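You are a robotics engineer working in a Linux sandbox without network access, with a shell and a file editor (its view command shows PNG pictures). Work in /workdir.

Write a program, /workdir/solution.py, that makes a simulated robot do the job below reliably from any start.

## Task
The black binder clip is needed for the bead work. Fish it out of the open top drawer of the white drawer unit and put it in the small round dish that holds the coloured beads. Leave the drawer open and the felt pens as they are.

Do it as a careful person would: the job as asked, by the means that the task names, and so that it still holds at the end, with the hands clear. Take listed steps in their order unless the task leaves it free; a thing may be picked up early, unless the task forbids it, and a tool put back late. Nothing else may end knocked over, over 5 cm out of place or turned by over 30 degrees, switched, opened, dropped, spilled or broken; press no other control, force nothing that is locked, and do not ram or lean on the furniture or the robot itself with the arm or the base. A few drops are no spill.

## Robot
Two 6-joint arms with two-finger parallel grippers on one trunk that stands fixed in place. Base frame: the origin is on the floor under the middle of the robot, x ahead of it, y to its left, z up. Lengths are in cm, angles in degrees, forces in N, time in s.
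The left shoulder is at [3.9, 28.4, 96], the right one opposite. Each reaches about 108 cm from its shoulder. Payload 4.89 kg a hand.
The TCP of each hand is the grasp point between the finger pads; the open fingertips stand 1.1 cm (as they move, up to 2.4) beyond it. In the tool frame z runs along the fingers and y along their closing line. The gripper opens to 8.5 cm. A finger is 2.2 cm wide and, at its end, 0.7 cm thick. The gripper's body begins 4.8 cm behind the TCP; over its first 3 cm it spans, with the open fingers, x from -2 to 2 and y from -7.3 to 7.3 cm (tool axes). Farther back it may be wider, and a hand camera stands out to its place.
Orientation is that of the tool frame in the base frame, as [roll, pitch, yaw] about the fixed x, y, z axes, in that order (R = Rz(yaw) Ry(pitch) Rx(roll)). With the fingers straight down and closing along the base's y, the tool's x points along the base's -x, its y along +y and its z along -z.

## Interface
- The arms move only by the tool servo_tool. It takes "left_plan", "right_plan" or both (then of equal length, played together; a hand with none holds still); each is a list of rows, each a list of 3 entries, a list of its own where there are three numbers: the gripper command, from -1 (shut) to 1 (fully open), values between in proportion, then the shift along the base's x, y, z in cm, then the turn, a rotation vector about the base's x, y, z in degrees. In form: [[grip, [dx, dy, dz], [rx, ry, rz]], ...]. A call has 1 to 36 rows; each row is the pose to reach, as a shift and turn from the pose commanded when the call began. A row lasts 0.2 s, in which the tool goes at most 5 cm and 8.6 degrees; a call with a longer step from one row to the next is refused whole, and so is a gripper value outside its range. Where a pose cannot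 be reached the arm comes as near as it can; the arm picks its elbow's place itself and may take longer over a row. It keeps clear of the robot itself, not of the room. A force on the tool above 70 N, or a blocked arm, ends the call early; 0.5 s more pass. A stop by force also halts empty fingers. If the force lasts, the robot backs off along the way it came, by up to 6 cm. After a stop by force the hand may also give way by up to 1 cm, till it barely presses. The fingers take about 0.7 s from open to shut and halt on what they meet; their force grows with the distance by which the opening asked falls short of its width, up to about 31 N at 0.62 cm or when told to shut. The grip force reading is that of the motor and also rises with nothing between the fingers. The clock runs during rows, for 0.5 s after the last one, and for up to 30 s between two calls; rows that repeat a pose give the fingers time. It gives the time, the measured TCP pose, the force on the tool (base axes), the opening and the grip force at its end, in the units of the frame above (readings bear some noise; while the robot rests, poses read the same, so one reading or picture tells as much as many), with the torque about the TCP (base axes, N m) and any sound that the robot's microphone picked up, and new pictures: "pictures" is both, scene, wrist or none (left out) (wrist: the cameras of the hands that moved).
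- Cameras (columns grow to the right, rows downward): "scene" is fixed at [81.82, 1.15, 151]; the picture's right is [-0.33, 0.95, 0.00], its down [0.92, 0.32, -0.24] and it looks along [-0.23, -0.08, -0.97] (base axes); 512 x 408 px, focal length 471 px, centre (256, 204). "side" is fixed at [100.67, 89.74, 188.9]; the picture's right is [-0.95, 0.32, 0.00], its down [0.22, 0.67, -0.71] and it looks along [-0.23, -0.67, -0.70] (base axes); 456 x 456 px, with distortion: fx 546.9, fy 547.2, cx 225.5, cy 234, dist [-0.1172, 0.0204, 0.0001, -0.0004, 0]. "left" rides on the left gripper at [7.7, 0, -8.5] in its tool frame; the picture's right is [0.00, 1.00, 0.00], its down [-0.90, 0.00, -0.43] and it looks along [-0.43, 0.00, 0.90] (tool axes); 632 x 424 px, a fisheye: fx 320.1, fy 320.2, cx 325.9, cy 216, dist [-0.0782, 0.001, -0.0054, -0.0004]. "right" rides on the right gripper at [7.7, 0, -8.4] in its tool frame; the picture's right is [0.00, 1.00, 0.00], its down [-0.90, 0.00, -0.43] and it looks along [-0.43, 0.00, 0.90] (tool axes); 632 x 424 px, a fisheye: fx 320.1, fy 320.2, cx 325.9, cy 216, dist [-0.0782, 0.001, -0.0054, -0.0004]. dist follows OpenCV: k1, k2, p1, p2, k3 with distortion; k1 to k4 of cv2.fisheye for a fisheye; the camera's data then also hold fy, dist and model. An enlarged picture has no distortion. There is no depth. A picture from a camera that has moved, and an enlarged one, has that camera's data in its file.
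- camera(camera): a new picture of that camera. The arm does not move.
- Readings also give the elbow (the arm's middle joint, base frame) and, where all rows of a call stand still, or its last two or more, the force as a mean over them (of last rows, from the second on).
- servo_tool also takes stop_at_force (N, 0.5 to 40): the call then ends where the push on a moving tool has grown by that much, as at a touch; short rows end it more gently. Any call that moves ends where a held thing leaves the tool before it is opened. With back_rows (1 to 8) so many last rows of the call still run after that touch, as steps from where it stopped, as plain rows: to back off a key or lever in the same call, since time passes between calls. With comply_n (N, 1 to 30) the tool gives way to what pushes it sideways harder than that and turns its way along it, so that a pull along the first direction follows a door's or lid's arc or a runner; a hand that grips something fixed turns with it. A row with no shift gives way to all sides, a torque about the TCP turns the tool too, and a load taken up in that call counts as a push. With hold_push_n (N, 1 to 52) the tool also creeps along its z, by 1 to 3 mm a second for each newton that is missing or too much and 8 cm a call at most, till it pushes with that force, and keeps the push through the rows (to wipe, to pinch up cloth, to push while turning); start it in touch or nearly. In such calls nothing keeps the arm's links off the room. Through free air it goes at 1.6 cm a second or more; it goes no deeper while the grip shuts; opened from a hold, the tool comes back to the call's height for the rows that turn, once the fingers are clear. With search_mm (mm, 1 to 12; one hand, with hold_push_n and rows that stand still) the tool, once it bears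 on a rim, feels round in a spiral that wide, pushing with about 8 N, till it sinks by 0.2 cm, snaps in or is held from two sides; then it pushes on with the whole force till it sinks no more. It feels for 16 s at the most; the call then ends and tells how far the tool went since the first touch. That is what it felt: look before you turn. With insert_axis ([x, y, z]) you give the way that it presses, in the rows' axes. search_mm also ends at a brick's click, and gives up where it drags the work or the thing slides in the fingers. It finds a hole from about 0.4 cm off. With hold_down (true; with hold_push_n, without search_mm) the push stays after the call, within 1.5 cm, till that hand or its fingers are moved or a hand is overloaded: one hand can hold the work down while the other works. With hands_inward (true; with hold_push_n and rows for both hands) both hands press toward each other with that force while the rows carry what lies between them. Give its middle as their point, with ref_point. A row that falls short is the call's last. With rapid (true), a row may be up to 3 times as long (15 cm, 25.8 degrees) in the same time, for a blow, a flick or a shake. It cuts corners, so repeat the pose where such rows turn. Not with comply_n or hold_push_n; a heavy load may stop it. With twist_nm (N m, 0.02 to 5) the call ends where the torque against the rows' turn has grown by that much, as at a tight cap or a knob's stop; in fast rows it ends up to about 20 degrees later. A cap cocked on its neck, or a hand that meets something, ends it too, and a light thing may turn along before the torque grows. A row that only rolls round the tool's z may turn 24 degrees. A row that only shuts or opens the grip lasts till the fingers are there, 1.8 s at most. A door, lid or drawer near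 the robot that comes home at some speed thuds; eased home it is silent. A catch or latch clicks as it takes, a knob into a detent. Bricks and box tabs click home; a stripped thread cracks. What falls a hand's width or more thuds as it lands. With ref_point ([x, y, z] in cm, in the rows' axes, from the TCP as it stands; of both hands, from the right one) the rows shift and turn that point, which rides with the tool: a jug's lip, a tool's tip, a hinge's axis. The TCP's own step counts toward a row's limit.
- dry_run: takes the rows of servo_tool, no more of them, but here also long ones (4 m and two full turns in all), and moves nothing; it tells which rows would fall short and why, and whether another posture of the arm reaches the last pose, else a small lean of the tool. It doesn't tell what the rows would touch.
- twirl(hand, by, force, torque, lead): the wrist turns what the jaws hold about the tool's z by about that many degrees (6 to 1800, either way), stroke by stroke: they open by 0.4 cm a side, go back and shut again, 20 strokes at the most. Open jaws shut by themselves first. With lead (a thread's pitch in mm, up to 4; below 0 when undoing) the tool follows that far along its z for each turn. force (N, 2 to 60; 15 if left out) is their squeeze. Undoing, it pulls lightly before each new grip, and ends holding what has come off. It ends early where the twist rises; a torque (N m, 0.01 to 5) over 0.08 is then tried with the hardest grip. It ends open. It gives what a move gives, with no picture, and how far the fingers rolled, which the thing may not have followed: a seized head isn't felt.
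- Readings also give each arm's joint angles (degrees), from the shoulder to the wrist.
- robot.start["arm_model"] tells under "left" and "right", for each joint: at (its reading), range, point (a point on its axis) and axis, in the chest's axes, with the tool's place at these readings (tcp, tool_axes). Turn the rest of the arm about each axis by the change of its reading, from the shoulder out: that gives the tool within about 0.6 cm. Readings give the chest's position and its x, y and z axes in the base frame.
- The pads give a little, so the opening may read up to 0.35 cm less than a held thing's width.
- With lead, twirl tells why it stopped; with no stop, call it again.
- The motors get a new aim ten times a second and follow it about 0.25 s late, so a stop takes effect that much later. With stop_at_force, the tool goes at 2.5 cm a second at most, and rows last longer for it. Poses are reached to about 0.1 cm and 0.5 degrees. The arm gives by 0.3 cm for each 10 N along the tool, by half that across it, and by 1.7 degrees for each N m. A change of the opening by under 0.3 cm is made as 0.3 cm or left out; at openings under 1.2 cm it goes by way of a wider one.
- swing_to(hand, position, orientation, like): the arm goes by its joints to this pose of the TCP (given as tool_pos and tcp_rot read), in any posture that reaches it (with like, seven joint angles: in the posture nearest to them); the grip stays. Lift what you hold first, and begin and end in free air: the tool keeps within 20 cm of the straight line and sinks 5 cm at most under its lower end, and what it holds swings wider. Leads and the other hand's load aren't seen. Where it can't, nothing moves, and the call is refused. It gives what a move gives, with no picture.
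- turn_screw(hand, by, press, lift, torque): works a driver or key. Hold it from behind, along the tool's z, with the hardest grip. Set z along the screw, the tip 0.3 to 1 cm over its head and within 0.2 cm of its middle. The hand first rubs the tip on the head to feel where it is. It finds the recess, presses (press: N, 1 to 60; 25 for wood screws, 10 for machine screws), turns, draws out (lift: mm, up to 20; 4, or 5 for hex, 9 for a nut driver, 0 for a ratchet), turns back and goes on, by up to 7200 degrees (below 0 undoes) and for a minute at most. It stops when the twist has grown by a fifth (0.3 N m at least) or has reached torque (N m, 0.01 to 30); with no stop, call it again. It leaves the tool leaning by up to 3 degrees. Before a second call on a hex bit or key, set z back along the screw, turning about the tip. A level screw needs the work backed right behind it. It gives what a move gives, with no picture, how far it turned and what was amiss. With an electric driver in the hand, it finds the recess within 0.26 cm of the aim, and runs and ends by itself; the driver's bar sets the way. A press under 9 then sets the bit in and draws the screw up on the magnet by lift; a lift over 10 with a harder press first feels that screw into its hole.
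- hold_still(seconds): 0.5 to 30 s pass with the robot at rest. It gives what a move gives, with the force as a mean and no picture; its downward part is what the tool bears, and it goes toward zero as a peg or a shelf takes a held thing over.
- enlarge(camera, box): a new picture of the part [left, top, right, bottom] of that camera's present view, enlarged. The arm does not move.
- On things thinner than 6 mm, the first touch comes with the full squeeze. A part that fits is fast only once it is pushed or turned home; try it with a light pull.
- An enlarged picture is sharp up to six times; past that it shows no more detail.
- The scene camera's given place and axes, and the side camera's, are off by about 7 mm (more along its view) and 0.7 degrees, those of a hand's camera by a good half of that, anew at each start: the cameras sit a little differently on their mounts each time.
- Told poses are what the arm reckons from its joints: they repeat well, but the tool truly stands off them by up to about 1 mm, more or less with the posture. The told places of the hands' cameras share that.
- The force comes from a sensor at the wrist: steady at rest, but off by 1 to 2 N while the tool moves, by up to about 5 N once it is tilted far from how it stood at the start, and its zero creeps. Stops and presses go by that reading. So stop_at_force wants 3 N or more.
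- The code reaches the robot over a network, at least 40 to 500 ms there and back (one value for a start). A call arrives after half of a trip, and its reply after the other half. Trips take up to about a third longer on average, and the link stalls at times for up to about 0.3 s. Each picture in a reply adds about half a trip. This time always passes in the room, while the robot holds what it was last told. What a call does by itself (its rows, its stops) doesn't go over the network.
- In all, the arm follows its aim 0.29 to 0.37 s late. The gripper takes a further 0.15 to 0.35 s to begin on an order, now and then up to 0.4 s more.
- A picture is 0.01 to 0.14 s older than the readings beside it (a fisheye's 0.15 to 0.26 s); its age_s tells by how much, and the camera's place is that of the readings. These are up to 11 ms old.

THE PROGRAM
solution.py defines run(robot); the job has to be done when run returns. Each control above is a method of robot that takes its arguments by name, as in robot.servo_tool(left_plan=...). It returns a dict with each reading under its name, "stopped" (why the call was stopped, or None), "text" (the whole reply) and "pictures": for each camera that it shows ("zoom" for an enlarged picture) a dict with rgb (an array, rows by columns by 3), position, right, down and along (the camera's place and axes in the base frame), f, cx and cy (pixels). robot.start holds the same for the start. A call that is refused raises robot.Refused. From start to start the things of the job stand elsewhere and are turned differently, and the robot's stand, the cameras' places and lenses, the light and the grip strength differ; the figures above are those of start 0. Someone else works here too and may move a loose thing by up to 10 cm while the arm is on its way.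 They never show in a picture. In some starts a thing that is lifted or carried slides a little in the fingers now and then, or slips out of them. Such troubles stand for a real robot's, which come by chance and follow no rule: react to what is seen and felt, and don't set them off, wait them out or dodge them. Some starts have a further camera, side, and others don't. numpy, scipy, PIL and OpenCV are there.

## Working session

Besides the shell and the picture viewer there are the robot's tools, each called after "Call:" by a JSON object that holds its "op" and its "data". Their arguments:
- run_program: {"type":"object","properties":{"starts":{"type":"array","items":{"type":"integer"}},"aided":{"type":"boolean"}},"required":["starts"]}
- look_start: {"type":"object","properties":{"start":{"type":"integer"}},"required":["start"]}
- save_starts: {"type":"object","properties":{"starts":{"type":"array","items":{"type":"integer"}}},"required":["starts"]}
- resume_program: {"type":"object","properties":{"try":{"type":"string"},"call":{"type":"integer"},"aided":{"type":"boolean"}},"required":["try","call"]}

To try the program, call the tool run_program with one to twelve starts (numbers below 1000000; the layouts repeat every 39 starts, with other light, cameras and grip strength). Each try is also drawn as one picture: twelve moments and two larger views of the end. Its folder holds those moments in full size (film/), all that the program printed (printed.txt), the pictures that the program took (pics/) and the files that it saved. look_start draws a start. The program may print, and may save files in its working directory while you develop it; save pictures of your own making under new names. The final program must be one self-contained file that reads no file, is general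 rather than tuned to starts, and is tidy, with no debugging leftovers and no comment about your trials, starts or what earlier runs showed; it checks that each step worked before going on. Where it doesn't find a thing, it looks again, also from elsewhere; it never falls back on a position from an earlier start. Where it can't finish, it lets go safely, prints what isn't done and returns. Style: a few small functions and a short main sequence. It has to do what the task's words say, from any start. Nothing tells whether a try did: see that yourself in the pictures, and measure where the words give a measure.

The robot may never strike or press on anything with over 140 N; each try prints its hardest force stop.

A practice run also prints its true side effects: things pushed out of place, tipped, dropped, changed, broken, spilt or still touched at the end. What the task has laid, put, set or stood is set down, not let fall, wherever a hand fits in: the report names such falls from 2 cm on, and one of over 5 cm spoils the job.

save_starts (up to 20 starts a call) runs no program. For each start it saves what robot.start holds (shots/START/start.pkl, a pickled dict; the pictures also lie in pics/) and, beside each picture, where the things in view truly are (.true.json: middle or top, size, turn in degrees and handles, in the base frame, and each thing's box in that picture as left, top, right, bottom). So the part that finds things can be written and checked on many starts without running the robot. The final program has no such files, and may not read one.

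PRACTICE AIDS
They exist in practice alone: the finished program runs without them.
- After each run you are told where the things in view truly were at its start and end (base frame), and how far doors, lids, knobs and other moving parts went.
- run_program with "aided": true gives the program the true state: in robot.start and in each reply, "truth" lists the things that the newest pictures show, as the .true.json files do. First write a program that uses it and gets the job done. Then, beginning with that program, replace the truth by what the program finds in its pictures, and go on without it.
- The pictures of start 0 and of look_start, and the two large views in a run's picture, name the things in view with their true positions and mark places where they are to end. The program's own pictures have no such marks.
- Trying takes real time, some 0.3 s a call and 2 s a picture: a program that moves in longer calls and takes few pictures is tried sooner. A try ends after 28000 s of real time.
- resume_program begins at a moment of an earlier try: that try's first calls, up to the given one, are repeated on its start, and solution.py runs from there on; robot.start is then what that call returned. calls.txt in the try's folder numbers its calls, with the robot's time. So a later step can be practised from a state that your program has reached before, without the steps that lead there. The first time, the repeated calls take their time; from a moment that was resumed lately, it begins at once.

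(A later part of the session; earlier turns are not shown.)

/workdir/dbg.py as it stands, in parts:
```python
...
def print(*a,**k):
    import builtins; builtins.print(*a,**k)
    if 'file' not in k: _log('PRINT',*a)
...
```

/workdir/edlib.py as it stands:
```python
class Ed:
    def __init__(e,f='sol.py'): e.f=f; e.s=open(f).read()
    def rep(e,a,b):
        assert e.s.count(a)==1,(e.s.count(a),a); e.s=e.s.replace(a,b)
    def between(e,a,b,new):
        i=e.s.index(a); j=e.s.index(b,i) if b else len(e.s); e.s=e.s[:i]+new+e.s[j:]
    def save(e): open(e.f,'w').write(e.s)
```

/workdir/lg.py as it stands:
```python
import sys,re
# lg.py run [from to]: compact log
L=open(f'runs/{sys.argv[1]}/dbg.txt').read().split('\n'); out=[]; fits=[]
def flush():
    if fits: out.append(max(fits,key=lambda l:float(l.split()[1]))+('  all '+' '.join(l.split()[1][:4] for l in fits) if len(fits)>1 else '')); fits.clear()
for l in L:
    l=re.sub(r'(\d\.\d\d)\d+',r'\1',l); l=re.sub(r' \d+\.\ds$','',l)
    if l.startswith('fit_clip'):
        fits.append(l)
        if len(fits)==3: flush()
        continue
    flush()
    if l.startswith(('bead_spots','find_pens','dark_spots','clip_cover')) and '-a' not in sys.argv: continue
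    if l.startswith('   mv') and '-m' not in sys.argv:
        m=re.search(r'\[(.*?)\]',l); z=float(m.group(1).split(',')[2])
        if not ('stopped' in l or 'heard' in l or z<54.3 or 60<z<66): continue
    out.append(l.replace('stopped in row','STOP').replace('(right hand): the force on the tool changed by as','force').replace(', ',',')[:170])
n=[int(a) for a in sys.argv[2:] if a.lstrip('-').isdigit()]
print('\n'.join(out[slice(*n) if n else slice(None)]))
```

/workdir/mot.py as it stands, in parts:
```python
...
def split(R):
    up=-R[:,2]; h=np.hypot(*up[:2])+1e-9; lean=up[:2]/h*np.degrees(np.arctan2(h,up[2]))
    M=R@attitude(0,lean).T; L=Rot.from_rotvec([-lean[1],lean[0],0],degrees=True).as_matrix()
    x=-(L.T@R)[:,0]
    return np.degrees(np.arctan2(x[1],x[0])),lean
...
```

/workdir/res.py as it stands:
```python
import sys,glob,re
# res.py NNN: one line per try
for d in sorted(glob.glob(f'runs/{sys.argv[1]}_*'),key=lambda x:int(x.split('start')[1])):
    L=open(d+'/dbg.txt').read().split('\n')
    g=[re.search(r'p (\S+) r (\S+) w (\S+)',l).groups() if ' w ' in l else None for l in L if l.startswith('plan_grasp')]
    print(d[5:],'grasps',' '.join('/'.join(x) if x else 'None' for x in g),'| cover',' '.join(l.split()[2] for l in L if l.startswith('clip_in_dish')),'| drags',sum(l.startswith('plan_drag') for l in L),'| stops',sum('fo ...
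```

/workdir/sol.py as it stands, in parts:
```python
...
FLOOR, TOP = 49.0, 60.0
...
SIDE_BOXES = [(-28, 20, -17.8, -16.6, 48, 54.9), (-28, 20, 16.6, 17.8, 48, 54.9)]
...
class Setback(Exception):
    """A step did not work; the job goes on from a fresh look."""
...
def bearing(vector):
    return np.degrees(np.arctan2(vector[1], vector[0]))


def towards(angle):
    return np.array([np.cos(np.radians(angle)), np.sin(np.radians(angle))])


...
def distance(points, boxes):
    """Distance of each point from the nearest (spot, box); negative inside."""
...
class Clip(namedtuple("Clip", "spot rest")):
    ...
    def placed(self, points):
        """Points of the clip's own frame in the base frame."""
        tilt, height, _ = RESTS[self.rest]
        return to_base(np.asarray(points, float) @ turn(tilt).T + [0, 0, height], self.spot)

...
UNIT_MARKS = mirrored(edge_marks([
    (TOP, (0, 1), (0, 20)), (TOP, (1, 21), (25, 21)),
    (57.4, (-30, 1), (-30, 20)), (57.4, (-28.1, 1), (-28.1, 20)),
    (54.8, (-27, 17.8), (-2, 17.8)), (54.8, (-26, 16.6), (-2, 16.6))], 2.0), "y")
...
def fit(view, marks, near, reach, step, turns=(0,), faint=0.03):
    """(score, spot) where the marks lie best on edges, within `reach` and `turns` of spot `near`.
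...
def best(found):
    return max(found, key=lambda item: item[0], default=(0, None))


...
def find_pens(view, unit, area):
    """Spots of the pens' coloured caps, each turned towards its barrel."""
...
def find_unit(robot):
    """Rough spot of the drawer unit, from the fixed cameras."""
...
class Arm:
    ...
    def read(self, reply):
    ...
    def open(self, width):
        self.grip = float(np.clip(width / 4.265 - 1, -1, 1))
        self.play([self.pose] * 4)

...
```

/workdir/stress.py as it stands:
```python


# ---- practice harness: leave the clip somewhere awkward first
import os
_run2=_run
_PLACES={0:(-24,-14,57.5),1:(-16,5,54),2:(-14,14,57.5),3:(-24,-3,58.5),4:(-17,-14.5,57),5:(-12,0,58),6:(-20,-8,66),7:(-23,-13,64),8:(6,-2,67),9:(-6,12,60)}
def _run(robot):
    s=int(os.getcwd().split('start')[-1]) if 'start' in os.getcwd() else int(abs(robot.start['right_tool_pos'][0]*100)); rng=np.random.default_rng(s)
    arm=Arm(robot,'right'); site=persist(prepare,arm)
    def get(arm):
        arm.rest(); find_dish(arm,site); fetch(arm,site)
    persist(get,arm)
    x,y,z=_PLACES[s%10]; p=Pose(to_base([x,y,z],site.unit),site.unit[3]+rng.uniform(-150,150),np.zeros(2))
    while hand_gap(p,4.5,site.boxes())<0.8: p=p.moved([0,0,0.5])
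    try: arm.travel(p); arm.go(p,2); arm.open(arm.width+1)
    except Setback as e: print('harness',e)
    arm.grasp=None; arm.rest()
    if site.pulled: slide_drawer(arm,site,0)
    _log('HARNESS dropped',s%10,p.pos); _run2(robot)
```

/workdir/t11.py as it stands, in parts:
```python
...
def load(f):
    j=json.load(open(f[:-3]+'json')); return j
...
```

```bash
cd /workdir && python3 lg.py 023_start35 0 200 -m | grep -v 'fit_clip 0.[12]' | sed -n '/HARNESS local/,/HARNESS done/p' | cut -c1-150;  python3 lg.py 023_start38 0 200 | grep -v 'fit_clip 0.[12]' | sed -n '/HARNESS done/,$p' | cut -c1-150; python3 lg.py 023_start24 0 200 | grep -v 'fit_clip 0.[12]' | sed -n '/HARNESS local/,/HARNESS done/p' | cut -c1-150
```

```text
HARNESS local [-12.06,-9.6,49.0] -153.09
plan_drag [68.18,-4.71,53.12] 0.09 [-12.0,-0.02] [10.88,18.84,0.0]
   mv t 27.2 [64.9,-4.73,68.51] w 8.51 F [0.3,0.5,0.0] 
   mv t 28.9 [66.91,-4.68,58.98] w 8.51 F [-0.2,-0.5,0.1] 
fit_clip 0.72 flat [68.68, -4.66, 49.0, -152.0] | true [68.32, -4.57, 49.9] -153.0 0
   mv t 31.8 [66.91,-4.68,58.99] w 0.0 F [-0.1,-0.3,0.2] 
   mv t 33.3 [67.58,-4.7,56.08] w 0.0 F [-0.3,0.9,0.7] 
   mv t 36.6 [68.22,-4.64,52.88] w 0.0 F [0.2,0.3,0.7] 
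   mv t 39.2 [64.96,-4.64,68.43] w 0.0 F [-0.1,-0.1,-0.3] 
   mv t 41.7 [64.96,-4.64,68.44] w 8.51 F [-0.1,0.1,-0.2] 
   mv t 43.5 [70.68,1.93,76.0] w 8.51 F [0.0,-1.1,0.4] 
fit_clip 0.70 flat [76.48, -1.91, 49.0, -158.0] | true [76.03, -1.82, 49.9] -157.0 0  all 0.70 0.36 0.28
HARNESS local [-4.26,-6.81,49.0] -158.09
plan_drag [77.17,-4.88,51.97] 0.09 [-12.0,-0.02] [0.76,21.74,0.0]
   mv t 48.1 [73.75,-4.96,68.49] w 8.48 F [0.0,0.4,-0.1] 
   mv t 50.1 [75.85,-4.84,57.83] w 8.48 F [-0.2,0.2,-0.4] 
fit_clip 0.75 flat [76.48, -1.86, 49.0, -155.0] | true [76.03, -1.82, 49.9] -157.0 0
   mv t 52.7 [75.89,-4.84,57.86] w 0.0 F [0.4,0.1,0.0] 
   mv t 54.2 [76.51,-4.81,54.93] w 0.0 F [0.2,0.8,0.6] 
   mv t 57.3 [77.12,-4.81,52.2] w 0.0 F [0.3,0.2,1.4] STOP 12 force mu
   mv t 58.5 [77.13,-4.79,52.2] w 0.0 F [-0.7,0.1,4.4] 
   mv t 62.2 [77.51,0.57,52.2] w 0.0 F [-0.8,-0.4,4.5] 
   mv t 65.9 [77.68,6.05,52.2] w 0.0 F [-0.1,-2.1,4.9] 
   mv t 69.7 [77.8,11.47,52.21] w 0.0 F [0.1,-0.9,2.3] 
   mv t 73.4 [78.0,16.96,52.2] w 0.0 F [-0.1,-1.6,4.7] 
   mv t 76.1 [74.45,16.82,68.24] w 0.0 F [0.5,0.5,-0.8] 
   mv t 78.7 [74.44,16.81,68.23] w 8.51 F [0.7,0.5,-0.9] 
   mv t 80.7 [70.72,1.85,76.01] w 8.51 F [-0.4,-0.5,-0.7] 
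fit_clip 0.75 flat [77.32, 19.89, 49.0, -158.0] | true [76.93, 19.98, 49.9] -157.0 0  all 0.75 0.37 0.28
HARNESS local [-3.38,14.99,49.0] -158.09
plan_drag None
HARNESS done
HARNESS done
find_unit [80.63,1.34,0.0,-0.47]
refine_unit [80.23,0.14,0.0,0.28]
fit_rim 0.79 [89.98,-12.97,60.0,0.0]
fit_clip 0.74 flat [54.74, -14.41, 49.0, -104.0] | true [54.82, -14.34, 49.9] -102.0 0  all 0.74 0.46 0.46
plan_grasp None
plan_drag [55.92,-13.63,52.56] 270.28 [24.0,0.12] [4.22,4.26,0.0]
fit_clip 0.66 flat [55.14, -14.51, 49.0, -101.0] | true [54.82, -14.34, 49.9] -102.0 0
   mv t 150.1 [56.24,-13.69,52.27] w 0.0 F [-0.5,0.5,-0.4] 
fit_clip 0.66 flat [62.65, -9.86, 49.0, -102.0] | true [62.72, -9.84, 49.9] -102.0 0  all 0.66 0.46 0.34
plan_grasp [62.35,-9.79,51.71] h 168 p 18 r 0 w 3.2 op 4.4 gap 1.31 c 0.98
fit_clip 0.82 flat [63.05, -10.26, 49.0, -103.0] | true [62.72, -9.84, 49.9] -102.0 0
   mv t 181.3 [62.74,-10.14,51.73] w 4.45 F [-0.6,-0.8,0.6] 
   mv t 183.5 [62.74,-10.15,51.73] w 3.2 F [-0.6,-0.5,0.9] 
plan_release [88.65,-12.76,64.89] 169.07 [-9.76,2.18]
fit_rim 0.67 [90.28,-13.37,60.0,0.0]
   mv t 196.3 [88.71,-12.72,64.96] w 3.2 F [-1.1,-0.6,0.4] 
   mv t 198.2 [88.71,-12.72,64.96] w 3.89 F [-1.0,-0.6,0.4] 
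fit_rim 0.82 [90.03,-12.92,60.0,0.0]
clip_in_dish True 6.83

HARNESS local [-24.27,-10.48,49.0] -63.9
plan_drag [58.94,-4.03,51.82] -0.1 [0.0,0.0] [-0.93,-2.85,0.0]
fit_clip 0.72 flat [56.17, -5.38, 49.0, -63.0] | true [55.97, -5.38, 49.9] -63.0 0
   mv t 37.5 [59.05,-3.97,51.53] w 0.0 F [-1.2,0.4,1.1] 
fit_clip 0.68 flat [64.16, -4.23, 49.0, -61.0] | true [64.07, -4.28, 49.9] -63.0 0  all 0.68 0.41 0.37
HARNESS local [-16.18,-9.26,49.0] -60.9
plan_drag [66.96,-2.68,51.82] -0.1 [0.0,0.0] [-8.83,-4.69,0.0]
fit_clip 0.80 flat [64.21, -4.23, 49.0, -64.0] | true [64.07, -4.28, 49.9] -63.0 0
   mv t 59.5 [67.02,-2.66,52.06] w 0.0 F [0.0,0.5,1.4] STOP 11 force mu
   mv t 60.7 [67.03,-2.65,52.05] w 0.0 F [0.1,0.3,3.4] 
   mv t 63.0 [64.8,-3.89,52.05] w 0.0 F [-1.1,0.2,3.7] 
   mv t 65.4 [62.61,-5.08,52.06] w 0.0 F [0.0,1.4,3.3] 
   mv t 67.7 [60.41,-6.24,52.04] w 0.0 F [0.3,0.7,3.6] 
   mv t 70.1 [58.26,-7.38,52.06] w 0.0 F [-0.3,1.1,2.3] 
fit_clip 0.56 flat [55.33, -9.03, 49.0, -62.0] | true [55.27, -8.98, 49.9] -63.0 0  all 0.56 0.33 0.41
HARNESS local [-25.0,-14.08,49.0] -61.9
plan_drag None
HARNESS done
```

```bash
cd /workdir && python3 - <<'EOF'
from edlib import Ed
e=Ed()
e.rep('''            if gaps[1:length + 1].min() > np.clip(gaps[0], -0.2, 0.3) - 0.1:
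                room = distance(clip.placed([0, 0.5, 0]) + path[length] + [(0, 0, 0), (0, 0, 6)], boxes)
                found.append((length / 10 - room.min(initial=6) - min(gaps[length], 1), path[length]))
''','''            least = gaps[1:length + 1].min(initial=0.4)
            if least > -0.25:
                room = distance(clip.placed([0, 0.5, 0]) + path[length] + [(0, 0, 0), (0, 0, 6)], boxes)
                found.append((length / 12 - room.min(initial=6) - min(gaps[length], 1) - 2 * least, path[length]))
''')
e.between('def find_unit(','# ------','''def find_unit(robot):
    """Rough spot of the drawer unit, from the camera that shows it best."""
    found = []
    for camera in robot.start["pictures"]:
        view = robot.camera(camera=camera)["pictures"][camera]
        middle = view["position"] + view["along"] * (FLOOR - view["position"][2]) / view["along"][2]
        near = np.array([*middle[:2], 0, bearing(middle)])
        found.append(fit(view, UNIT_MARKS, near, 50, 0.5, np.arange(-90, 91, 2), 0.05))
    score, unit = best(found)
    if score < 0.4:
        raise Setback("the drawer unit was not found")
    return unit


''')
e.save()
EOF
python3 -c "
import pickle; S=pickle.load(open('shots/0/start.pkl','rb')); print(list(S['pictures']))"
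cat runs/019_start21/printed.txt; python3 lg.py 019_start21 0 99 | grep -v 'fit_clip 0.[12]' | sed -n '/plan_release/,+6p' | cut -c1-170 | head -20
export OMP_NUM_THREADS=1 OPENBLAS_NUM_THREADS=1; (python3 t23.py wall 60 > o_wall3.txt; python3 t23.py fell > o_fell3.txt;  python3 t23.py moved > o_moved3.txt); for f in o_wall3 o_fell3 o_moved3; do echo $f $(wc -l < $f.txt); grep -E 'FAIL|LOOP|s\].*s\]' $f.txt; done
```

```text
['scene', 'right', 'left', 'side']
Setback: the clip is no longer where it was seen.
Setback: stopped in row 10 (right hand): the held thing left the tool; the commanded pose is now the measured one.
Setback: no viewpoint is within reach.
Setback: no viewpoint is within reach.
Setback: no viewpoint is within reach.
Setback: no viewpoint is within reach.
Setback: no viewpoint is within reach.
Setback: no viewpoint is within reach.
Setback: no viewpoint is within reach.
Setback: no viewpoint is within reach.
Not done: the clip was not seen to lie in the dish.
plan_release [90.99,-9.4,64.49] 11.06 [-29.44,-5.76]
   mv t 61.0 [87.59,-10.1,70.52] w 0.0 F [-0.8,-0.4,0.0] STOP 10 (right hand): the held thing left the tool; the comm
PRINT Setback: STOP 10 (right hand): the held thing left the tool; the commanded pose is now the measured one.
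fit_rim 0.82 [90.64,-9.44,60.0,0.0]
fit_clip 0.34 on_its_en [70.98, 7.49, 49.0, 175.0] | true [88.58, -9.19, 62.9] -70.0 97  all 0.33 0.15 0.34
fit_clip 0.30 flat [92.7, 19.3, 49.0, 89.0] | true [88.58, -9.19, 62.9] -70.0 97  all 0.30 0.23 0.18
fit_clip 0.37 flat [108.04, 9.26, 60.0, 94.0] | true [88.58, -9.19, 62.9] -70.0 97  all 0.37 0.20 0.23
o_wall3 60
2 2 [-19.  14.] -66 flat[lean 0 z 53.0 0s] [-10.  14.] -66 [lean 0 z 53.0 0s] [-8. 12.] -66  OK c 3.4
8 8 [-22.  14.] 102 flat[lean 0 z 53.0 0s] [-10.  14.] 102 [lean 0 z 53.0 0s] [-7. 13.] 102  OK c 4.5
12 12 [-21.  14.] 82 flat[lean 0 z 53.0 0s] [-9. 14.] 82 [lean 0 z 53.0 0s] [-8. 11.] 82  OK c 4.1
o_fell3 33
12 12 [-19.  14.] 68 flat[lean 0 z 53.0 0s] [-16.  14.] 68 [lean 0 z 53.0 0s] [-13.  14.] 68 [lean 0 z 53.0 0s] [-7. 13.] 68  OK c 3.2
19 19 [-14.  14.] 98 back[lean 0 z 56.5 0s] [-17.  14.] 98 [lean 0 z 56.5 0s] [-14.  14.] 98 [lean 0 z 56.5 0s] [-17.  14.] 98 [lean 0 z 56.5 0s] [-14.  14.] 98 [lean 12 z 56.5 0s] LOOP
62 23 [-9.  8.] -78  end[lean 0 z 54.6 0s] [-6.  9.] -78 [lean 0 z 54.6 0s] [-6.  6.] -78  OK c 7.5
65 26 [-20.  14.] -145  end[lean 0 z 54.6 0s] [-11.  14.] -145 [lean 0 z 54.6 0s] [-6. 10.] -145  OK c 0.4
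89 11 [-10.   9.] -96  end[lean 0 z 54.6 0s] [-7.  9.] -96 [lean 0 z 54.6 0s] [-6.  7.] -96 [lean 0 z 54.6 0s] [-6. 10.] -96 [lean 0 z 53.6 0s] [-6.  7.] -96 [lean 0 z 53.6 0s] LOOP
139 22 [-24.  14.] 31 back[lean 0 z 56.5 0s] [-21.  14.] 31 [lean 0 z 56.5 0s] [-18.  14.] 31 [lean 0 z 56.5 0s] [-15.  14.] 31  OK c 8.1
o_moved3 21
```

```bash
cd /workdir && grep -h -A12 HARNESS runs/020_*/dbg.txt | grep -E 'HARNESS' ; for d in runs/020_*; do echo $d $(sed -n '/HARNESS/,$p' $d/dbg.txt | grep -m1 -B3 plan_grasp | grep fit_clip | sort -k2 -r | head -1 | cut -c1-120); done
cat > stress3.py <<'EOF'


_run3=_run2
def _run2(robot):
    keep=globals()['plan_grasp']
    def once(*a):
        globals()['plan_grasp']=keep; return None
    globals()['plan_grasp']=once
    _run3(robot)
EOF
cat sol.py dbg.py stress.py stress3.py > solution.py
```

```text
HARNESS dropped 6 [65.52, -2.87, 66.0]
HARNESS dropped 2 [66.42, 13.94, 58.0]
HARNESS dropped 5 [73.68, 5.02, 58.0]
HARNESS dropped 1 [64.65, 9.75, 54.0]
HARNESS dropped 4 [63.56, -14.35, 58.0]
HARNESS dropped 7 [62.45, -7.93, 64.0]
HARNESS dropped 0 [56.49, -9.07, 59.0]
HARNESS dropped 3 [56.61, -3.19, 58.5]
runs/020_start106 fit_clip 0.7699999809265137 flat [77.08, -7.63, 49.0, 101.0] | true [73.61, -8.33, 49.3] -79.0 166 0.2s
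runs/020_start132
runs/020_start145 fit_clip 0.6800000071525574 flat [73.75, 4.56, 49.0, -56.0] | true [73.26, 4.36, 50.6] -57.0 4 0.2s
runs/020_start41 fit_clip 0.7200000286102295 flat [65.35, 8.95, 49.0, -96.0] | true [65.0, 9.07, 50.5] -99.0 13 0.4s
runs/020_start54 fit_clip 0.8799999952316284 flat [62.58, -8.64, 49.0, 76.0] | true [62.56, -8.75, 49.9] 75.0 0 0.2s
runs/020_start67 fit_clip 0.7599999904632568 flat [77.77, -8.32, 49.0, -115.0] | true [77.73, -8.4, 49.9] -114.0 0 0.2s
runs/020_start80 fit_clip 0.6700000166893005 flat [59.9, -8.46, 49.0, -89.0] | true [59.68, -8.43, 49.9] -89.0 0 0.2s
runs/020_start93 fit_clip 0.8100000023841858 flat [65.21, -7.98, 49.0, 151.0] | true [65.06, -7.81, 49.9] 150.0 0 0.5s
```

Call:
{"op": "run_program", "data": {"starts": [93,106,80,54,145,132], "aided": true}}

```text
start 93: the program ran to its end; ended at 210 s after 129 calls; force stops 0; side effects: none; picture: runs/024_start93/film.png
truly, at the start (base frame, cm): binder clip middle [69.3, -8.8, 49.9], turned 99.0 degrees; bead dish top [87.5, -15.7, 60.4], turned 3.0 degrees; eraser middle [90.0, 39.0, 75.6], turned -60.0 degrees
truly, at the end (base frame, cm): binder clip middle [87.8, -16.0, 62.3], turned -92.0 degrees; bead dish top [87.5, -15.7, 60.4], turned 3.0 degrees; bead dish middle [87.5, -15.7, 61.6], turned 3.0 degrees; wooden bead middle [89.0, -15.6, 61.0], turned 3.0 degrees; wooden bead middle [87.9, -14.2, 61.0], turned 3.0 degrees; wooden bead middle [88.1, -17.2, 61.0], turned 3.0 degrees; wooden bead middle [86.2, -14.9, 61.0], turned 3.0 degrees; wooden bead middle [86.3, -16.7, 61.0], turned 3.0 degrees; cover of the winter sticker book middle [98.0, 9.0, 61.0], turned to -0.0 degrees (shut 0.0, open 183.0); winter sticker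 book middle [98.0, 9.0, 60.5], turned -86.0 degrees; top drawer unit drawer middle [70.8, 0.0, 50.3], slid to 30.0 (shut 0.0, open 45.5); brown felt pen cap middle [69.9, 0.5, 49.5], turned -170.0 degrees; brown washi tape middle [124.0, -9.0, 60.7], turned -31.0 degrees; white washi tape middle [122.0, -2.0, 60.7], turned -50.0 degrees; teal felt pen cap middle [66.9, 0.5, 49.5], turned -170.0 degrees; brown felt pen middle [69.8, 5.3, 49.5], turned -168.0 degrees
truly, parts that move: top drawer unit drawer slides from 0 (shut) to 455 (open) mm: 300 at the start, 300 to 300 on the way, 300 at the end; cover of the winter sticker book turns from 0 (shut) to 183 (open) degrees: -0 at the start, -0 to -0 on the way, -0 at the end
Setback: the fingers did not get hold of the clip.

start 106: the program ran to its end; ended at 141 s after 102 calls; force stops 0; side effects: none; picture: runs/024_start106/film.png
truly, at the start (base frame, cm): binder clip middle [74.8, -4.2, 49.9], turned 13.0 degrees; bead dish top [94.3, -4.9, 60.4], turned 0.0 degrees; eraser middle [95.0, 44.0, 75.6], turned -60.0 degrees
truly, at the end (base frame, cm): binder clip middle [94.6, -4.5, 62.3], turned -28.0 degrees; bead dish top [94.3, -4.9, 60.4], turned 0.0 degrees; bead dish middle [94.3, -4.9, 61.6], turned 0.0 degrees; wooden bead middle [94.8, -6.4, 61.0], turned 0.0 degrees; wooden bead middle [93.0, -5.8, 61.0], turned 0.0 degrees; wooden bead middle [95.8, -4.9, 61.0], turned 0.0 degrees; wooden bead middle [93.0, -4.0, 61.0], turned 0.0 degrees; wooden bead middle [94.8, -3.4, 61.0], turned 0.0 degrees; cover of the winter sticker book middle [103.0, 14.0, 61.0], turned to -0.0 degrees (shut 0.0, open 183.0); winter sticker book middle [103.0, 14.0, 60.5],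 turned -86.0 degrees; top drawer unit drawer middle [75.8, 5.0, 50.3], slid to 29.97 (shut 0.0, open 45.5); brown felt pen cap middle [74.9, 5.5, 49.5], turned -170.0 degrees; white washi tape middle [127.0, 3.0, 60.7], turned -50.0 degrees; teal felt pen cap middle [71.9, 5.5, 49.5], turned -170.0 degrees; brown washi tape middle [129.0, -4.0, 60.7], turned -31.0 degrees; brown felt pen middle [74.8, 10.3, 49.5], turned -168.0 degrees
truly, parts that move: top drawer unit drawer slides from 0 (shut) to 455 (open) mm: 300 at the start, 299.7 to 300 on the way, 299.7 at the end; cover of the winter sticker book turns from 0 (shut) to 183 (open) degrees: -0 at the start, -0 to -0 on the way, -0 at the end

start 80: the program ran to its end; ended at 140 s after 109 calls; force stops 0; side effects: none; picture: runs/024_start80/film.png
truly, at the start (base frame, cm): binder clip middle [65.5, -3.7, 49.9], turned 87.0 degrees; bead dish top [87.0, -7.7, 60.4], turned -166.0 degrees; eraser middle [90.0, 44.0, 75.6], turned -60.0 degrees; teal felt pen middle [66.8, 10.3, 49.5], turned -168.0 degrees; brown felt pen middle [69.8, 10.3, 49.5], turned -168.0 degrees; purple felt pen middle [63.8, 10.3, 49.5], turned -168.0 degrees; orange felt pen middle [60.8, 10.3, 49.5], turned -168.0 degrees; sticky notes middle [101.0, 43.0, 75.5], turned -82.0 degrees; pink felt pen middle [57.8, 10.3, 49.5], turned -168.0 degrees; cover of the winter sticker book middle [98.0, 14.0, 61.0], turned to -0.0 degrees (shut 0.0, open 183.0); top drawer unit drawer middle [70.8, 5.0, 50.3], slid to 30.0 (shut 0.0, open 45.5); winter sticker book middle [98.0, 14.0, 60.5], turned -86.0 degrees; teal felt pen cap middle [66.9, 5.5, 49.5], turned -170.0 degrees; brown felt pen cap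 middle [69.9, 5.5, 49.5], turned -170.0 degrees; purple felt pen cap middle [63.9, 5.5, 49.5], turned -170.0 degrees; orange felt pen cap middle [60.9, 5.5, 49.5], turned -170.0 degrees
truly, at the end (base frame, cm): binder clip middle [86.2, -6.9, 63.2], turned 23.0 degrees; bead dish top [87.0, -7.7, 60.4], turned -166.0 degrees; bead dish middle [87.0, -7.7, 61.6], turned -166.0 degrees; wooden bead middle [88.0, -6.5, 61.0], turned -166.0 degrees; wooden bead middle [88.4, -8.3, 61.0], turned -166.0 degrees; wooden bead middle [86.2, -6.4, 61.0], turned -166.0 degrees; wooden bead middle [86.9, -9.3, 61.0], turned -166.0 degrees; wooden bead middle [85.5, -8.1, 61.0], turned -166.0 degrees; cover of the winter sticker book middle [98.0, 14.0, 61.0], turned to -0.0 degrees (shut 0.0, open 183.0); winter sticker book middle [98.0, 14.0, 60.5], turned -86.0 degrees; top drawer unit drawer middle [70.8, 5.0, 50.3], slid to 30.0 (shut 0.0, open 45.5); brown felt pen cap middle [69.9, 5.5, 49.5], turned -170.0 degrees; teal felt pen cap middle [66.9, 5.5, 49.5], turned -170.0 degrees; white washi tape middle [122.0, 3.0, 60.7], turned -50.0 degrees; brown felt pen middle [69.8, 10.3, 49.5], turned -168.0 degrees; brown washi tape middle [124.0, -4.0, 60.7], turned -31.0 degrees
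truly, parts that move: cover of the winter sticker book turns from 0 (shut) to 183 (open) degrees: -0 at the start, -0 to -0 on the way, -0 at the end; top drawer unit drawer slides from 0 (shut) to 455 (open) mm: 300 at the start, 300 to 300 on the way, 300 at the end
Setback: the clip is no longer where it was seen.

start 54: the program ran to its end; ended at 192 s after 143 calls; force stops 0; side effects: none; picture: runs/024_start54/film.png
truly, at the start (base frame, cm): binder clip middle [69.3, -8.8, 49.9], turned 99.0 degrees; bead dish top [87.5, -15.7, 60.4], turned 3.0 degrees; pink felt pen middle [57.8, 5.3, 49.5], turned -168.0 degrees; orange felt pen middle [60.8, 5.3, 49.5], turned -168.0 degrees; purple felt pen middle [63.8, 5.3, 49.5], turned -168.0 degrees; teal felt pen middle [66.8, 5.3, 49.5], turned -168.0 degrees; pink felt pen cap middle [57.9, 0.5, 49.5], turned -170.0 degrees; orange felt pen cap middle [60.9, 0.5, 49.5], turned -170.0 degrees; brown felt pen middle [69.8, 5.3, 49.5], turned -168.0 degrees; purple felt pen cap middle [63.9, 0.5, 49.5], turned -170.0 degrees; teal felt pen cap middle [66.9, 0.5, 49.5], turned -170.0 degrees; top drawer unit drawer middle [70.8, 0.0, 50.3], slid to 30.0 (shut 0.0, open 45.5); brown felt pen cap middle [69.9, 0.5, 49.5], turned -170.0 degrees; eraser middle [90.0, 39.0, 75.6], turned -60.0 degrees; wooden bead middle [86.3, -16.7, 61.0], turned 3.0 degrees; wooden bead middle [86.2, -14.9, 61.0], turned 3.0 degrees
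truly, at the end (base frame, cm): binder clip middle [87.6, -15.8, 62.3], turned 177.0 degrees; bead dish top [87.5, -15.7, 60.4], turned 3.0 degrees; bead dish middle [87.5, -15.7, 61.6], turned 3.0 degrees; wooden bead middle [89.1, -15.6, 61.0], turned 3.0 degrees; wooden bead middle [87.9, -14.2, 61.0], turned 3.0 degrees; wooden bead middle [88.1, -17.1, 61.0], turned 3.0 degrees; wooden bead middle [86.3, -14.8, 61.0], turned 3.0 degrees; wooden bead middle [86.3, -16.6, 61.0], turned 3.0 degrees; cover of the winter sticker book middle [98.0, 9.0, 61.0], turned to -0.0 degrees (shut 0.0, open 183.0); winter sticker book middle [98.0, 9.0, 60.5], turned -86.0 degrees; top drawer unit drawer middle [70.8, 0.0, 50.3], slid to 29.97 (shut 0.0, open 45.5); brown felt pen cap middle [69.9, 0.5, 49.5], turned -170.0 degrees; white washi tape middle [122.0, -2.0, 60.7], turned -50.0 degrees; brown washi tape middle [124.0, -9.0, 60.7], turned -31.0 degrees; teal felt pen cap middle [66.9, 0.5, 49.5], turned -170.0 degrees; brown felt pen middle [69.8, 5.3, 49.5], turned -168.0 degrees
truly, parts that move: top drawer unit drawer slides from 0 (shut) to 455 (open) mm: 300 at the start, 299.7 to 300 on the way, 299.7 at the end; cover of the winter sticker book turns from 0 (shut) to 183 (open) degrees: -0 at the start, -0 to -0 on the way, -0 at the end
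Setback: stopped in row 10 (right hand): the held thing left the tool; the commanded pose is now the measured one.
Setback: stopped in row 10 (right hand): the held thing left the tool; the commanded pose is now the measured one.
harness stopped in row 10 (right hand): the held thing left the tool; the commanded pose is now the measured one

start 145: the program ran to its end; ended at 187 s after 137 calls; force stops 0; side effects: none; picture: runs/024_start145/film.png
truly, at the start (base frame, cm): binder clip middle [74.8, -4.2, 49.9], turned 13.0 degrees; bead dish top [94.3, -4.9, 60.4], turned 0.0 degrees; eraser middle [95.0, 44.0, 75.6], turned -60.0 degrees
truly, at the end (base frame, cm): binder clip middle [94.6, -4.8, 62.3], turned -61.0 degrees; bead dish top [94.3, -4.9, 60.4], turned 0.0 degrees; bead dish middle [94.3, -4.9, 61.6], turned 0.0 degrees; wooden bead middle [94.8, -3.4, 61.0], turned 0.0 degrees; wooden bead middle [95.8, -4.9, 61.0], turned 0.0 degrees; wooden bead middle [93.0, -4.0, 61.0], turned 0.0 degrees; wooden bead middle [92.9, -5.8, 61.0], turned 0.0 degrees; wooden bead middle [94.8, -6.4, 61.0], turned 0.0 degrees; cover of the winter sticker book middle [103.0, 14.0, 61.0], turned to -0.0 degrees (shut 0.0, open 183.0); winter sticker book middle [103.0, 14.0, 60.5], turned -86.0 degrees; brown felt pen cap middle [79.5, 7.7, 49.5], turned 18.0 degrees; top drawer unit drawer middle [75.8, 5.0, 50.3], slid to 29.99 (shut 0.0, open 45.5); white washi tape middle [127.0, 3.0, 60.7], turned -50.0 degrees; brown felt pen middle [77.9, 12.2, 49.5], turned 18.0 degrees; brown washi tape middle [129.0, -4.0, 60.7], turned -31.0 degrees; teal felt pen cap middle [70.0, 5.8, 49.6], turned -4.0 degrees
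truly, parts that move: top drawer unit drawer slides from 0 (shut) to 455 (open) mm: 300 at the start, 299.9 to 300 on the way, 299.9 at the end; cover of the winter sticker book turns from 0 (shut) to 183 (open) degrees: -0 at the start, -0 to -0 on the way, -0 at the end
Setback: the fingers did not get hold of the clip.
Setback: the fingers did not get hold of the clip.

start 132: the program ran to its end; ended at 186 s after 105 calls; force stops 0; side effects: none; picture: runs/024_start132/film.png
truly, at the start (base frame, cm): binder clip middle [69.3, -8.8, 49.9], turned 99.0 degrees; bead dish top [87.5, -15.7, 60.4], turned 3.0 degrees; pink felt pen middle [57.8, 5.3, 49.5], turned -168.0 degrees; orange felt pen middle [60.8, 5.3, 49.5], turned -168.0 degrees; purple felt pen middle [63.8, 5.3, 49.5], turned -168.0 degrees; teal felt pen middle [66.8, 5.3, 49.5], turned -168.0 degrees; eraser middle [90.0, 39.0, 75.6], turned -60.0 degrees; brown felt pen middle [69.8, 5.3, 49.5], turned -168.0 degrees; pink felt pen cap middle [57.9, 0.5, 49.5], turned -170.0 degrees; orange felt pen cap middle [60.9, 0.5, 49.5], turned -170.0 degrees; purple felt pen cap middle [63.9, 0.5, 49.5], turned -170.0 degrees; teal felt pen cap middle [66.9, 0.5, 49.5], turned -170.0 degrees; top drawer unit drawer middle [70.8, 0.0, 50.3], slid to 30.0 (shut 0.0, open 45.5); brown felt pen cap middle [69.9, 0.5, 49.5], turned -170.0 degrees; wooden bead middle [86.3, -16.7, 61.0], turned 3.0 degrees
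truly, at the end (base frame, cm): binder clip middle [87.5, -15.2, 62.3], turned 9.0 degrees; bead dish top [87.5, -15.7, 60.4], turned 3.0 degrees; bead dish middle [87.5, -15.7, 61.6], turned 3.0 degrees; wooden bead middle [89.0, -15.6, 61.0], turned 3.0 degrees; wooden bead middle [87.9, -14.2, 61.0], turned 3.0 degrees; wooden bead middle [88.2, -16.9, 61.0], turned 1.0 degrees; wooden bead middle [86.2, -14.9, 61.0], turned 3.0 degrees; wooden bead middle [86.3, -16.7, 61.0], turned 3.0 degrees; cover of the winter sticker book middle [98.0, 9.0, 61.0], turned to -0.0 degrees (shut 0.0, open 183.0); winter sticker book middle [98.0, 9.0, 60.5], turned -86.0 degrees; top drawer unit drawer middle [70.8, 0.0, 50.3], slid to 30.0 (shut 0.0, open 45.5); brown felt pen cap middle [69.9, 0.5, 49.5], turned -170.0 degrees; brown washi tape middle [124.0, -9.0, 60.7], turned -31.0 degrees; white washi tape middle [122.0, -2.0, 60.7], turned -50.0 degrees; teal felt pen cap middle [66.9, 0.5, 49.5], turned -170.0 degrees; brown felt pen middle [69.8, 5.3, 49.5], turned -168.0 degrees
truly, parts that move: top drawer unit drawer slides from 0 (shut) to 455 (open) mm: 300 at the start, 300 to 300 on the way, 300 at the end; cover of the winter sticker book turns from 0 (shut) to 183 (open) degrees: -0 at the start, -0 to -0 on the way, -0 at the end
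Setback: the clip is no longer where it was seen.
```

```bash
cd /workdir && python3 res.py 024; for s in 145 80; do echo == $s; python3 lg.py 024_start$s 0 200 -a | grep -v -E 'fit_clip 0.[12]|bead_sp|dark_sp' | sed -n '/HARNESS/,$p' | cut -c1-160; done
```

```text
024_start54 grasps 0/0/3.2 0/4/3.3 0/0/3.2 26/0/3.2 | cover 12.94 | drags 1 | stops 1 | slide 0
024_start80 grasps 0/0/3.2 -34/0/1.3 | cover 6.85 | drags 1 | stops 0 | slide 0
024_start93 grasps 0/0/3.2 0/0/3.2 10/0/3.2 | cover 7.04 | drags 1 | stops 1 | slide 0
024_start106 grasps 0/0/3.2 10/0/3.2 | cover 10.82 | drags 1 | stops 1 | slide 0
024_start132 grasps 0/0/3.2 -34/0/1.3 | cover 9.1 | drags 1 | stops 0 | slide 0
024_start145 grasps 0/0/3.2 0/0/3.2 0/0/3.2 -26/4/3.29 | cover 5.47 | drags 1 | stops 3 | slide 0
== 145
HARNESS dropped 5 [73.66,5.05,58.0]
find_unit [87.36,6.36,0.0,0.75]
refine_unit [85.71,4.96,0.0,-0.25]
fit_rim 0.87 [94.61,-4.67,60.0,0.0]
find_pens [[-22.0,1.0,91.0],[-20.0,1.0,89.0],[-17.0,0.0,91.0],[-14.0,1.0,87.0]]
fit_clip 0.66 flat [74.14, 4.8, 49.0, -55.0] | true [73.49, 4.51, 50.6] -55.0 7  all 0.66 0.44 0.5
plan_drag [74.14,4.8,52.97] -0.25 [0.0,0.0] [5.21,2.98,0.0]
fit_clip 0.50 flat [74.04, 4.55, 49.0, -56.0] | true [73.49, 4.51, 50.6] -55.0 7
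   mv t 87.4 [74.13,4.6,53.38] w 0.0 F [0.0,0.5,-0.1] STOP 12 force mu
   mv t 88.5 [74.1,4.54,53.16] w 0.0 F [-0.1,0.8,2.0] 
   mv t 90.2 [75.32,5.25,52.98] w 0.0 F [-1.1,0.1,2.1] 
   mv t 91.9 [76.65,6.03,52.93] w 0.0 F [-0.6,0.0,2.5] 
   mv t 93.6 [77.92,6.75,52.94] w 0.0 F [-1.1,-1.1,5.6] 
   mv t 95.3 [79.23,7.53,52.96] w 0.0 F [-1.7,-0.6,5.1] 
find_pens [[-22.0,1.0,91.0],[-20.0,1.0,89.0]]
fit_clip 0.72 flat [78.16, 6.7, 49.0, -48.0] | true [77.42, 6.45, 50.5] -48.0 13  all 0.72 0.40 0.25
plan_grasp [78.39,6.91,51.49] h 42 p 0 r 0 w 3.2 op 4.4 gap 1.65 c 0.03
fit_clip 0.56 flat [77.66, 6.85, 49.0, -46.0] | true [77.42, 6.45, 50.5] -48.0 13
   mv t 116.3 [78.02,7.12,52.3] w 4.46 F [-0.6,0.7,0.9] STOP 7 force muc
PRINT Setback: the fingers did not get hold of the clip.
fit_rim 0.81 [94.56,-4.57,60.0,0.0]
find_pens [[-23.0,0.0,89.0],[-19.0,0.0,90.0]]
fit_clip 0.69 flat [78.2, 6.75, 49.0, -48.0] | true [77.42, 6.45, 50.5] -48.0 13  all 0.69 0.25 0.30
plan_grasp [78.72,7.22,51.49] h 42 p 0 r 0 w 3.2 op 4.4 gap 1.32 c 0.87
fit_clip 0.50 flat [77.9, 7.05, 49.0, -47.0] | true [77.42, 6.45, 50.5] -48.0 13
   mv t 140.0 [78.52,7.6,52.31] w 4.39 F [0.4,0.8,-0.1] STOP 8 force muc
PRINT Setback: the fingers did not get hold of the clip.
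fit_rim 0.81 [94.61,-4.52,60.0,0.0]
find_pens [[-22.0,0.0,90.0],[-20.0,0.0,89.0],[-6.0,2.0,110.0]]
fit_clip 0.70 flat [78.22, 6.75, 49.0, -48.0] | true [77.52, 6.45, 50.5] -48.0 13  all 0.70 0.37 0.25
plan_grasp [77.23,6.06,51.9] h 42 p -26 r 4 w 3.29 op 4.49 gap 0.96 c 2.73
fit_clip 0.54 flat [78.02, 7.1, 49.0, -48.0] | true [77.52, 6.45, 50.5] -48.0 13
   mv t 164.5 [77.05,6.46,51.95] w 4.52 F [-0.3,0.4,-1.8] 
   mv t 166.4 [77.06,6.45,51.89] w 3.23 F [0.2,-0.3,-1.4] 
plan_release [93.0,-5.46,65.39] 32.93 [-14.66,-4.95]
fit_rim 0.46 [94.66,-4.72,60.0,0.0]
   mv t 177.8 [93.04,-5.47,65.41] w 3.23 F [-0.1,0.2,-1.4] 
   mv t 179.8 [93.01,-5.48,65.39] w 3.89 F [0.0,0.0,-1.5] 
fit_rim 0.87 [94.61,-4.57,60.0,0.0]
clip_in_dish True 5.47

== 80
HARNESS dropped 0 [56.64,-8.93,59.0]
find_unit [80.13,5.5,0.0,-1.2]
refine_unit [80.53,5.25,0.0,0.55]
fit_rim 0.81 [87.03,-7.73,60.0,0.0]
find_pens [[-23.0,0.0,89.0],[-19.0,0.0,91.0],[-17.0,0.0,89.0],[-14.0,0.0,91.0],[-10.0,0.0,92.0]]
fit_clip 0.68 on_its_ba [57.18, -5.84, 49.0, 28.0] | true [57.85, -7.65, 51.6] 26.0 97  all 0.41 0.68 0.28
plan_drag [57.18,-5.84,56.5] 0.55 [0.0,0.0] [2.89,0.8,0.0]
   mv t 83.3 [57.19,-5.81,62.48] w 8.52 F [-0.9,-0.2,0.2] 
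fit_clip 0.47 on_its_ba [55.63, -6.89, 49.0, 25.0] | true [57.85, -7.65, 51.6] 26.0 97
PRINT Setback: the clip is no longer where it was seen.
fit_rim 0.81 [86.98,-7.73,60.0,0.0]
find_pens [[-23.0,0.0,89.0],[-19.0,0.0,91.0],[-17.0,0.0,91.0],[-14.0,0.0,90.0],[-11.0,0.0,90.0]]
fit_clip 0.67 on_its_ba [57.24, -5.84, 49.0, 27.0] | true [57.85, -7.65, 51.6] 26.0 97  all 0.40 0.67 0.28
plan_grasp [57.4,-6.16,54.12] h 117 p -34 r 0 w 1.3 op 2.5 gap 0.69 c 4.39
fit_clip 0.70 on_its_ba [57.04, -6.04, 49.0, 25.0] | true [57.85, -7.65, 51.6] 26.0 97
   mv t 111.5 [57.21,-6.35,54.15] w 2.44 F [-0.1,-1.2,0.2] 
   mv t 113.7 [57.21,-6.36,54.15] w 1.44 F [0.1,-1.3,0.2] 
plan_release [85.53,-5.37,65.11] 112.93 [-11.61,27.66]
fit_rim 0.60 [87.03,-7.98,60.0,0.0]
   mv t 125.7 [85.49,-5.36,65.1] w 1.44 F [-0.8,1.0,-0.2] 
   mv t 127.7 [85.49,-5.35,65.1] w 2.11 F [-0.7,1.0,-0.1] 
fit_rim 0.83 [87.08,-7.78,60.0,0.0]
clip_in_dish True 6.85
```

View /workdir/runs/024_start80/film.png

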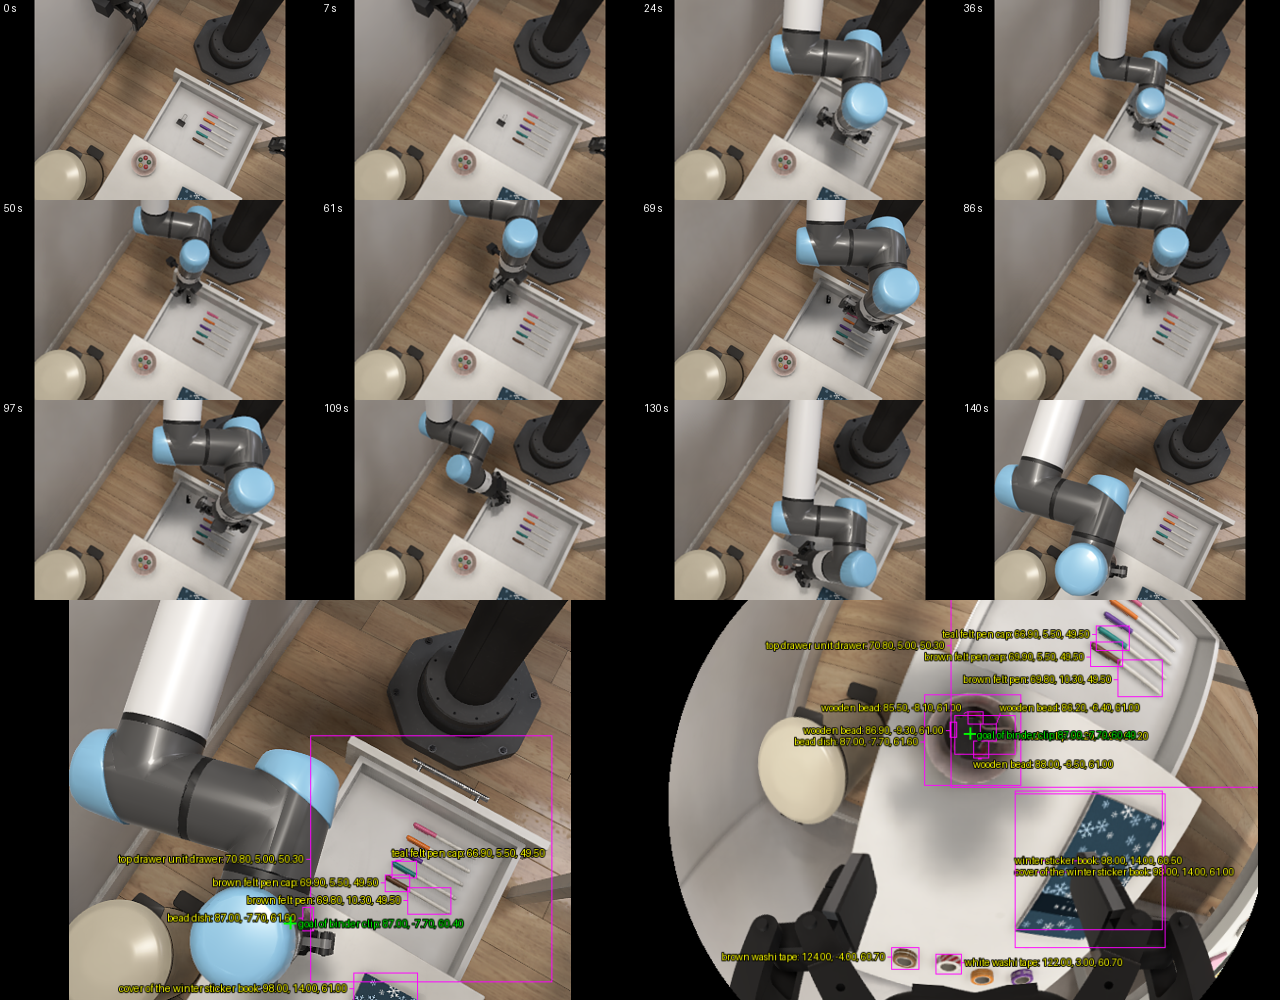

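```bash
cd /workdir && python3 - <<'EOF'
from edlib import Ed
e=Ed()
e.rep('''    def boxes(self, sides=SIDE_BOXES):''','''    def note_pens(self, seen):
        """Keep the pens just seen, and those known before that may be hidden now."""
        self.pens = seen + [pen for pen in self.pens if all(np.hypot(*(pen - new)[:2]) > 2 for new in seen)]

    def note_slide(self, shift):
        """Allow for the drawer having been slid, with the pens in it."""
        self.pulled -= shift[:2] @ towards(self.unit[3])
        self.pens = [pen + [*shift[:2], 0, 0] for pen in self.pens]

    def boxes(self, sides=SIDE_BOXES):''')
e.rep("site.pens = find_pens(view, site.unit, area)","site.note_pens(find_pens(view, site.unit, area))")
e.rep("site.pulled -= (arm.pose.pos - start.pos)[:2] @ towards(site.unit[3])","site.note_slide(arm.pose.pos - start.pos)")
e.save()
EOF
python3 -m pyflakes sol.py 2>&1 | head; python3 - <<'EOF'
import ast,re
s=open('/workdir/sol.py').read(); t=ast.parse(s)
names=[n.name for n in ast.walk(t) if isinstance(n,(ast.FunctionDef,ast.ClassDef))]
for n in t.body:
    if isinstance(n,ast.Assign):
        names+=[x.id for x in ast.walk(n.targets[0]) if isinstance(x,ast.Name)]
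print('unused',[n for n in names if len(re.findall(r'\b'+n+r'\b',s))<2], 'maxline',max(map(len,s.split('\n'))), len(s.split('\n')))
EOF
grep -n -i -E 'nudge|push' sol.py; cat sol.py dbg.py > solution.py
```

```text
python3.13: No module named pyflakes
unused ['run'] maxline 118 943
817:        if arm.pose.pos[2] < pose.pos[2] - 0.2 or arm.move(arm.pose.moved(part * shift), 0.4, hold_push_n=4):
```

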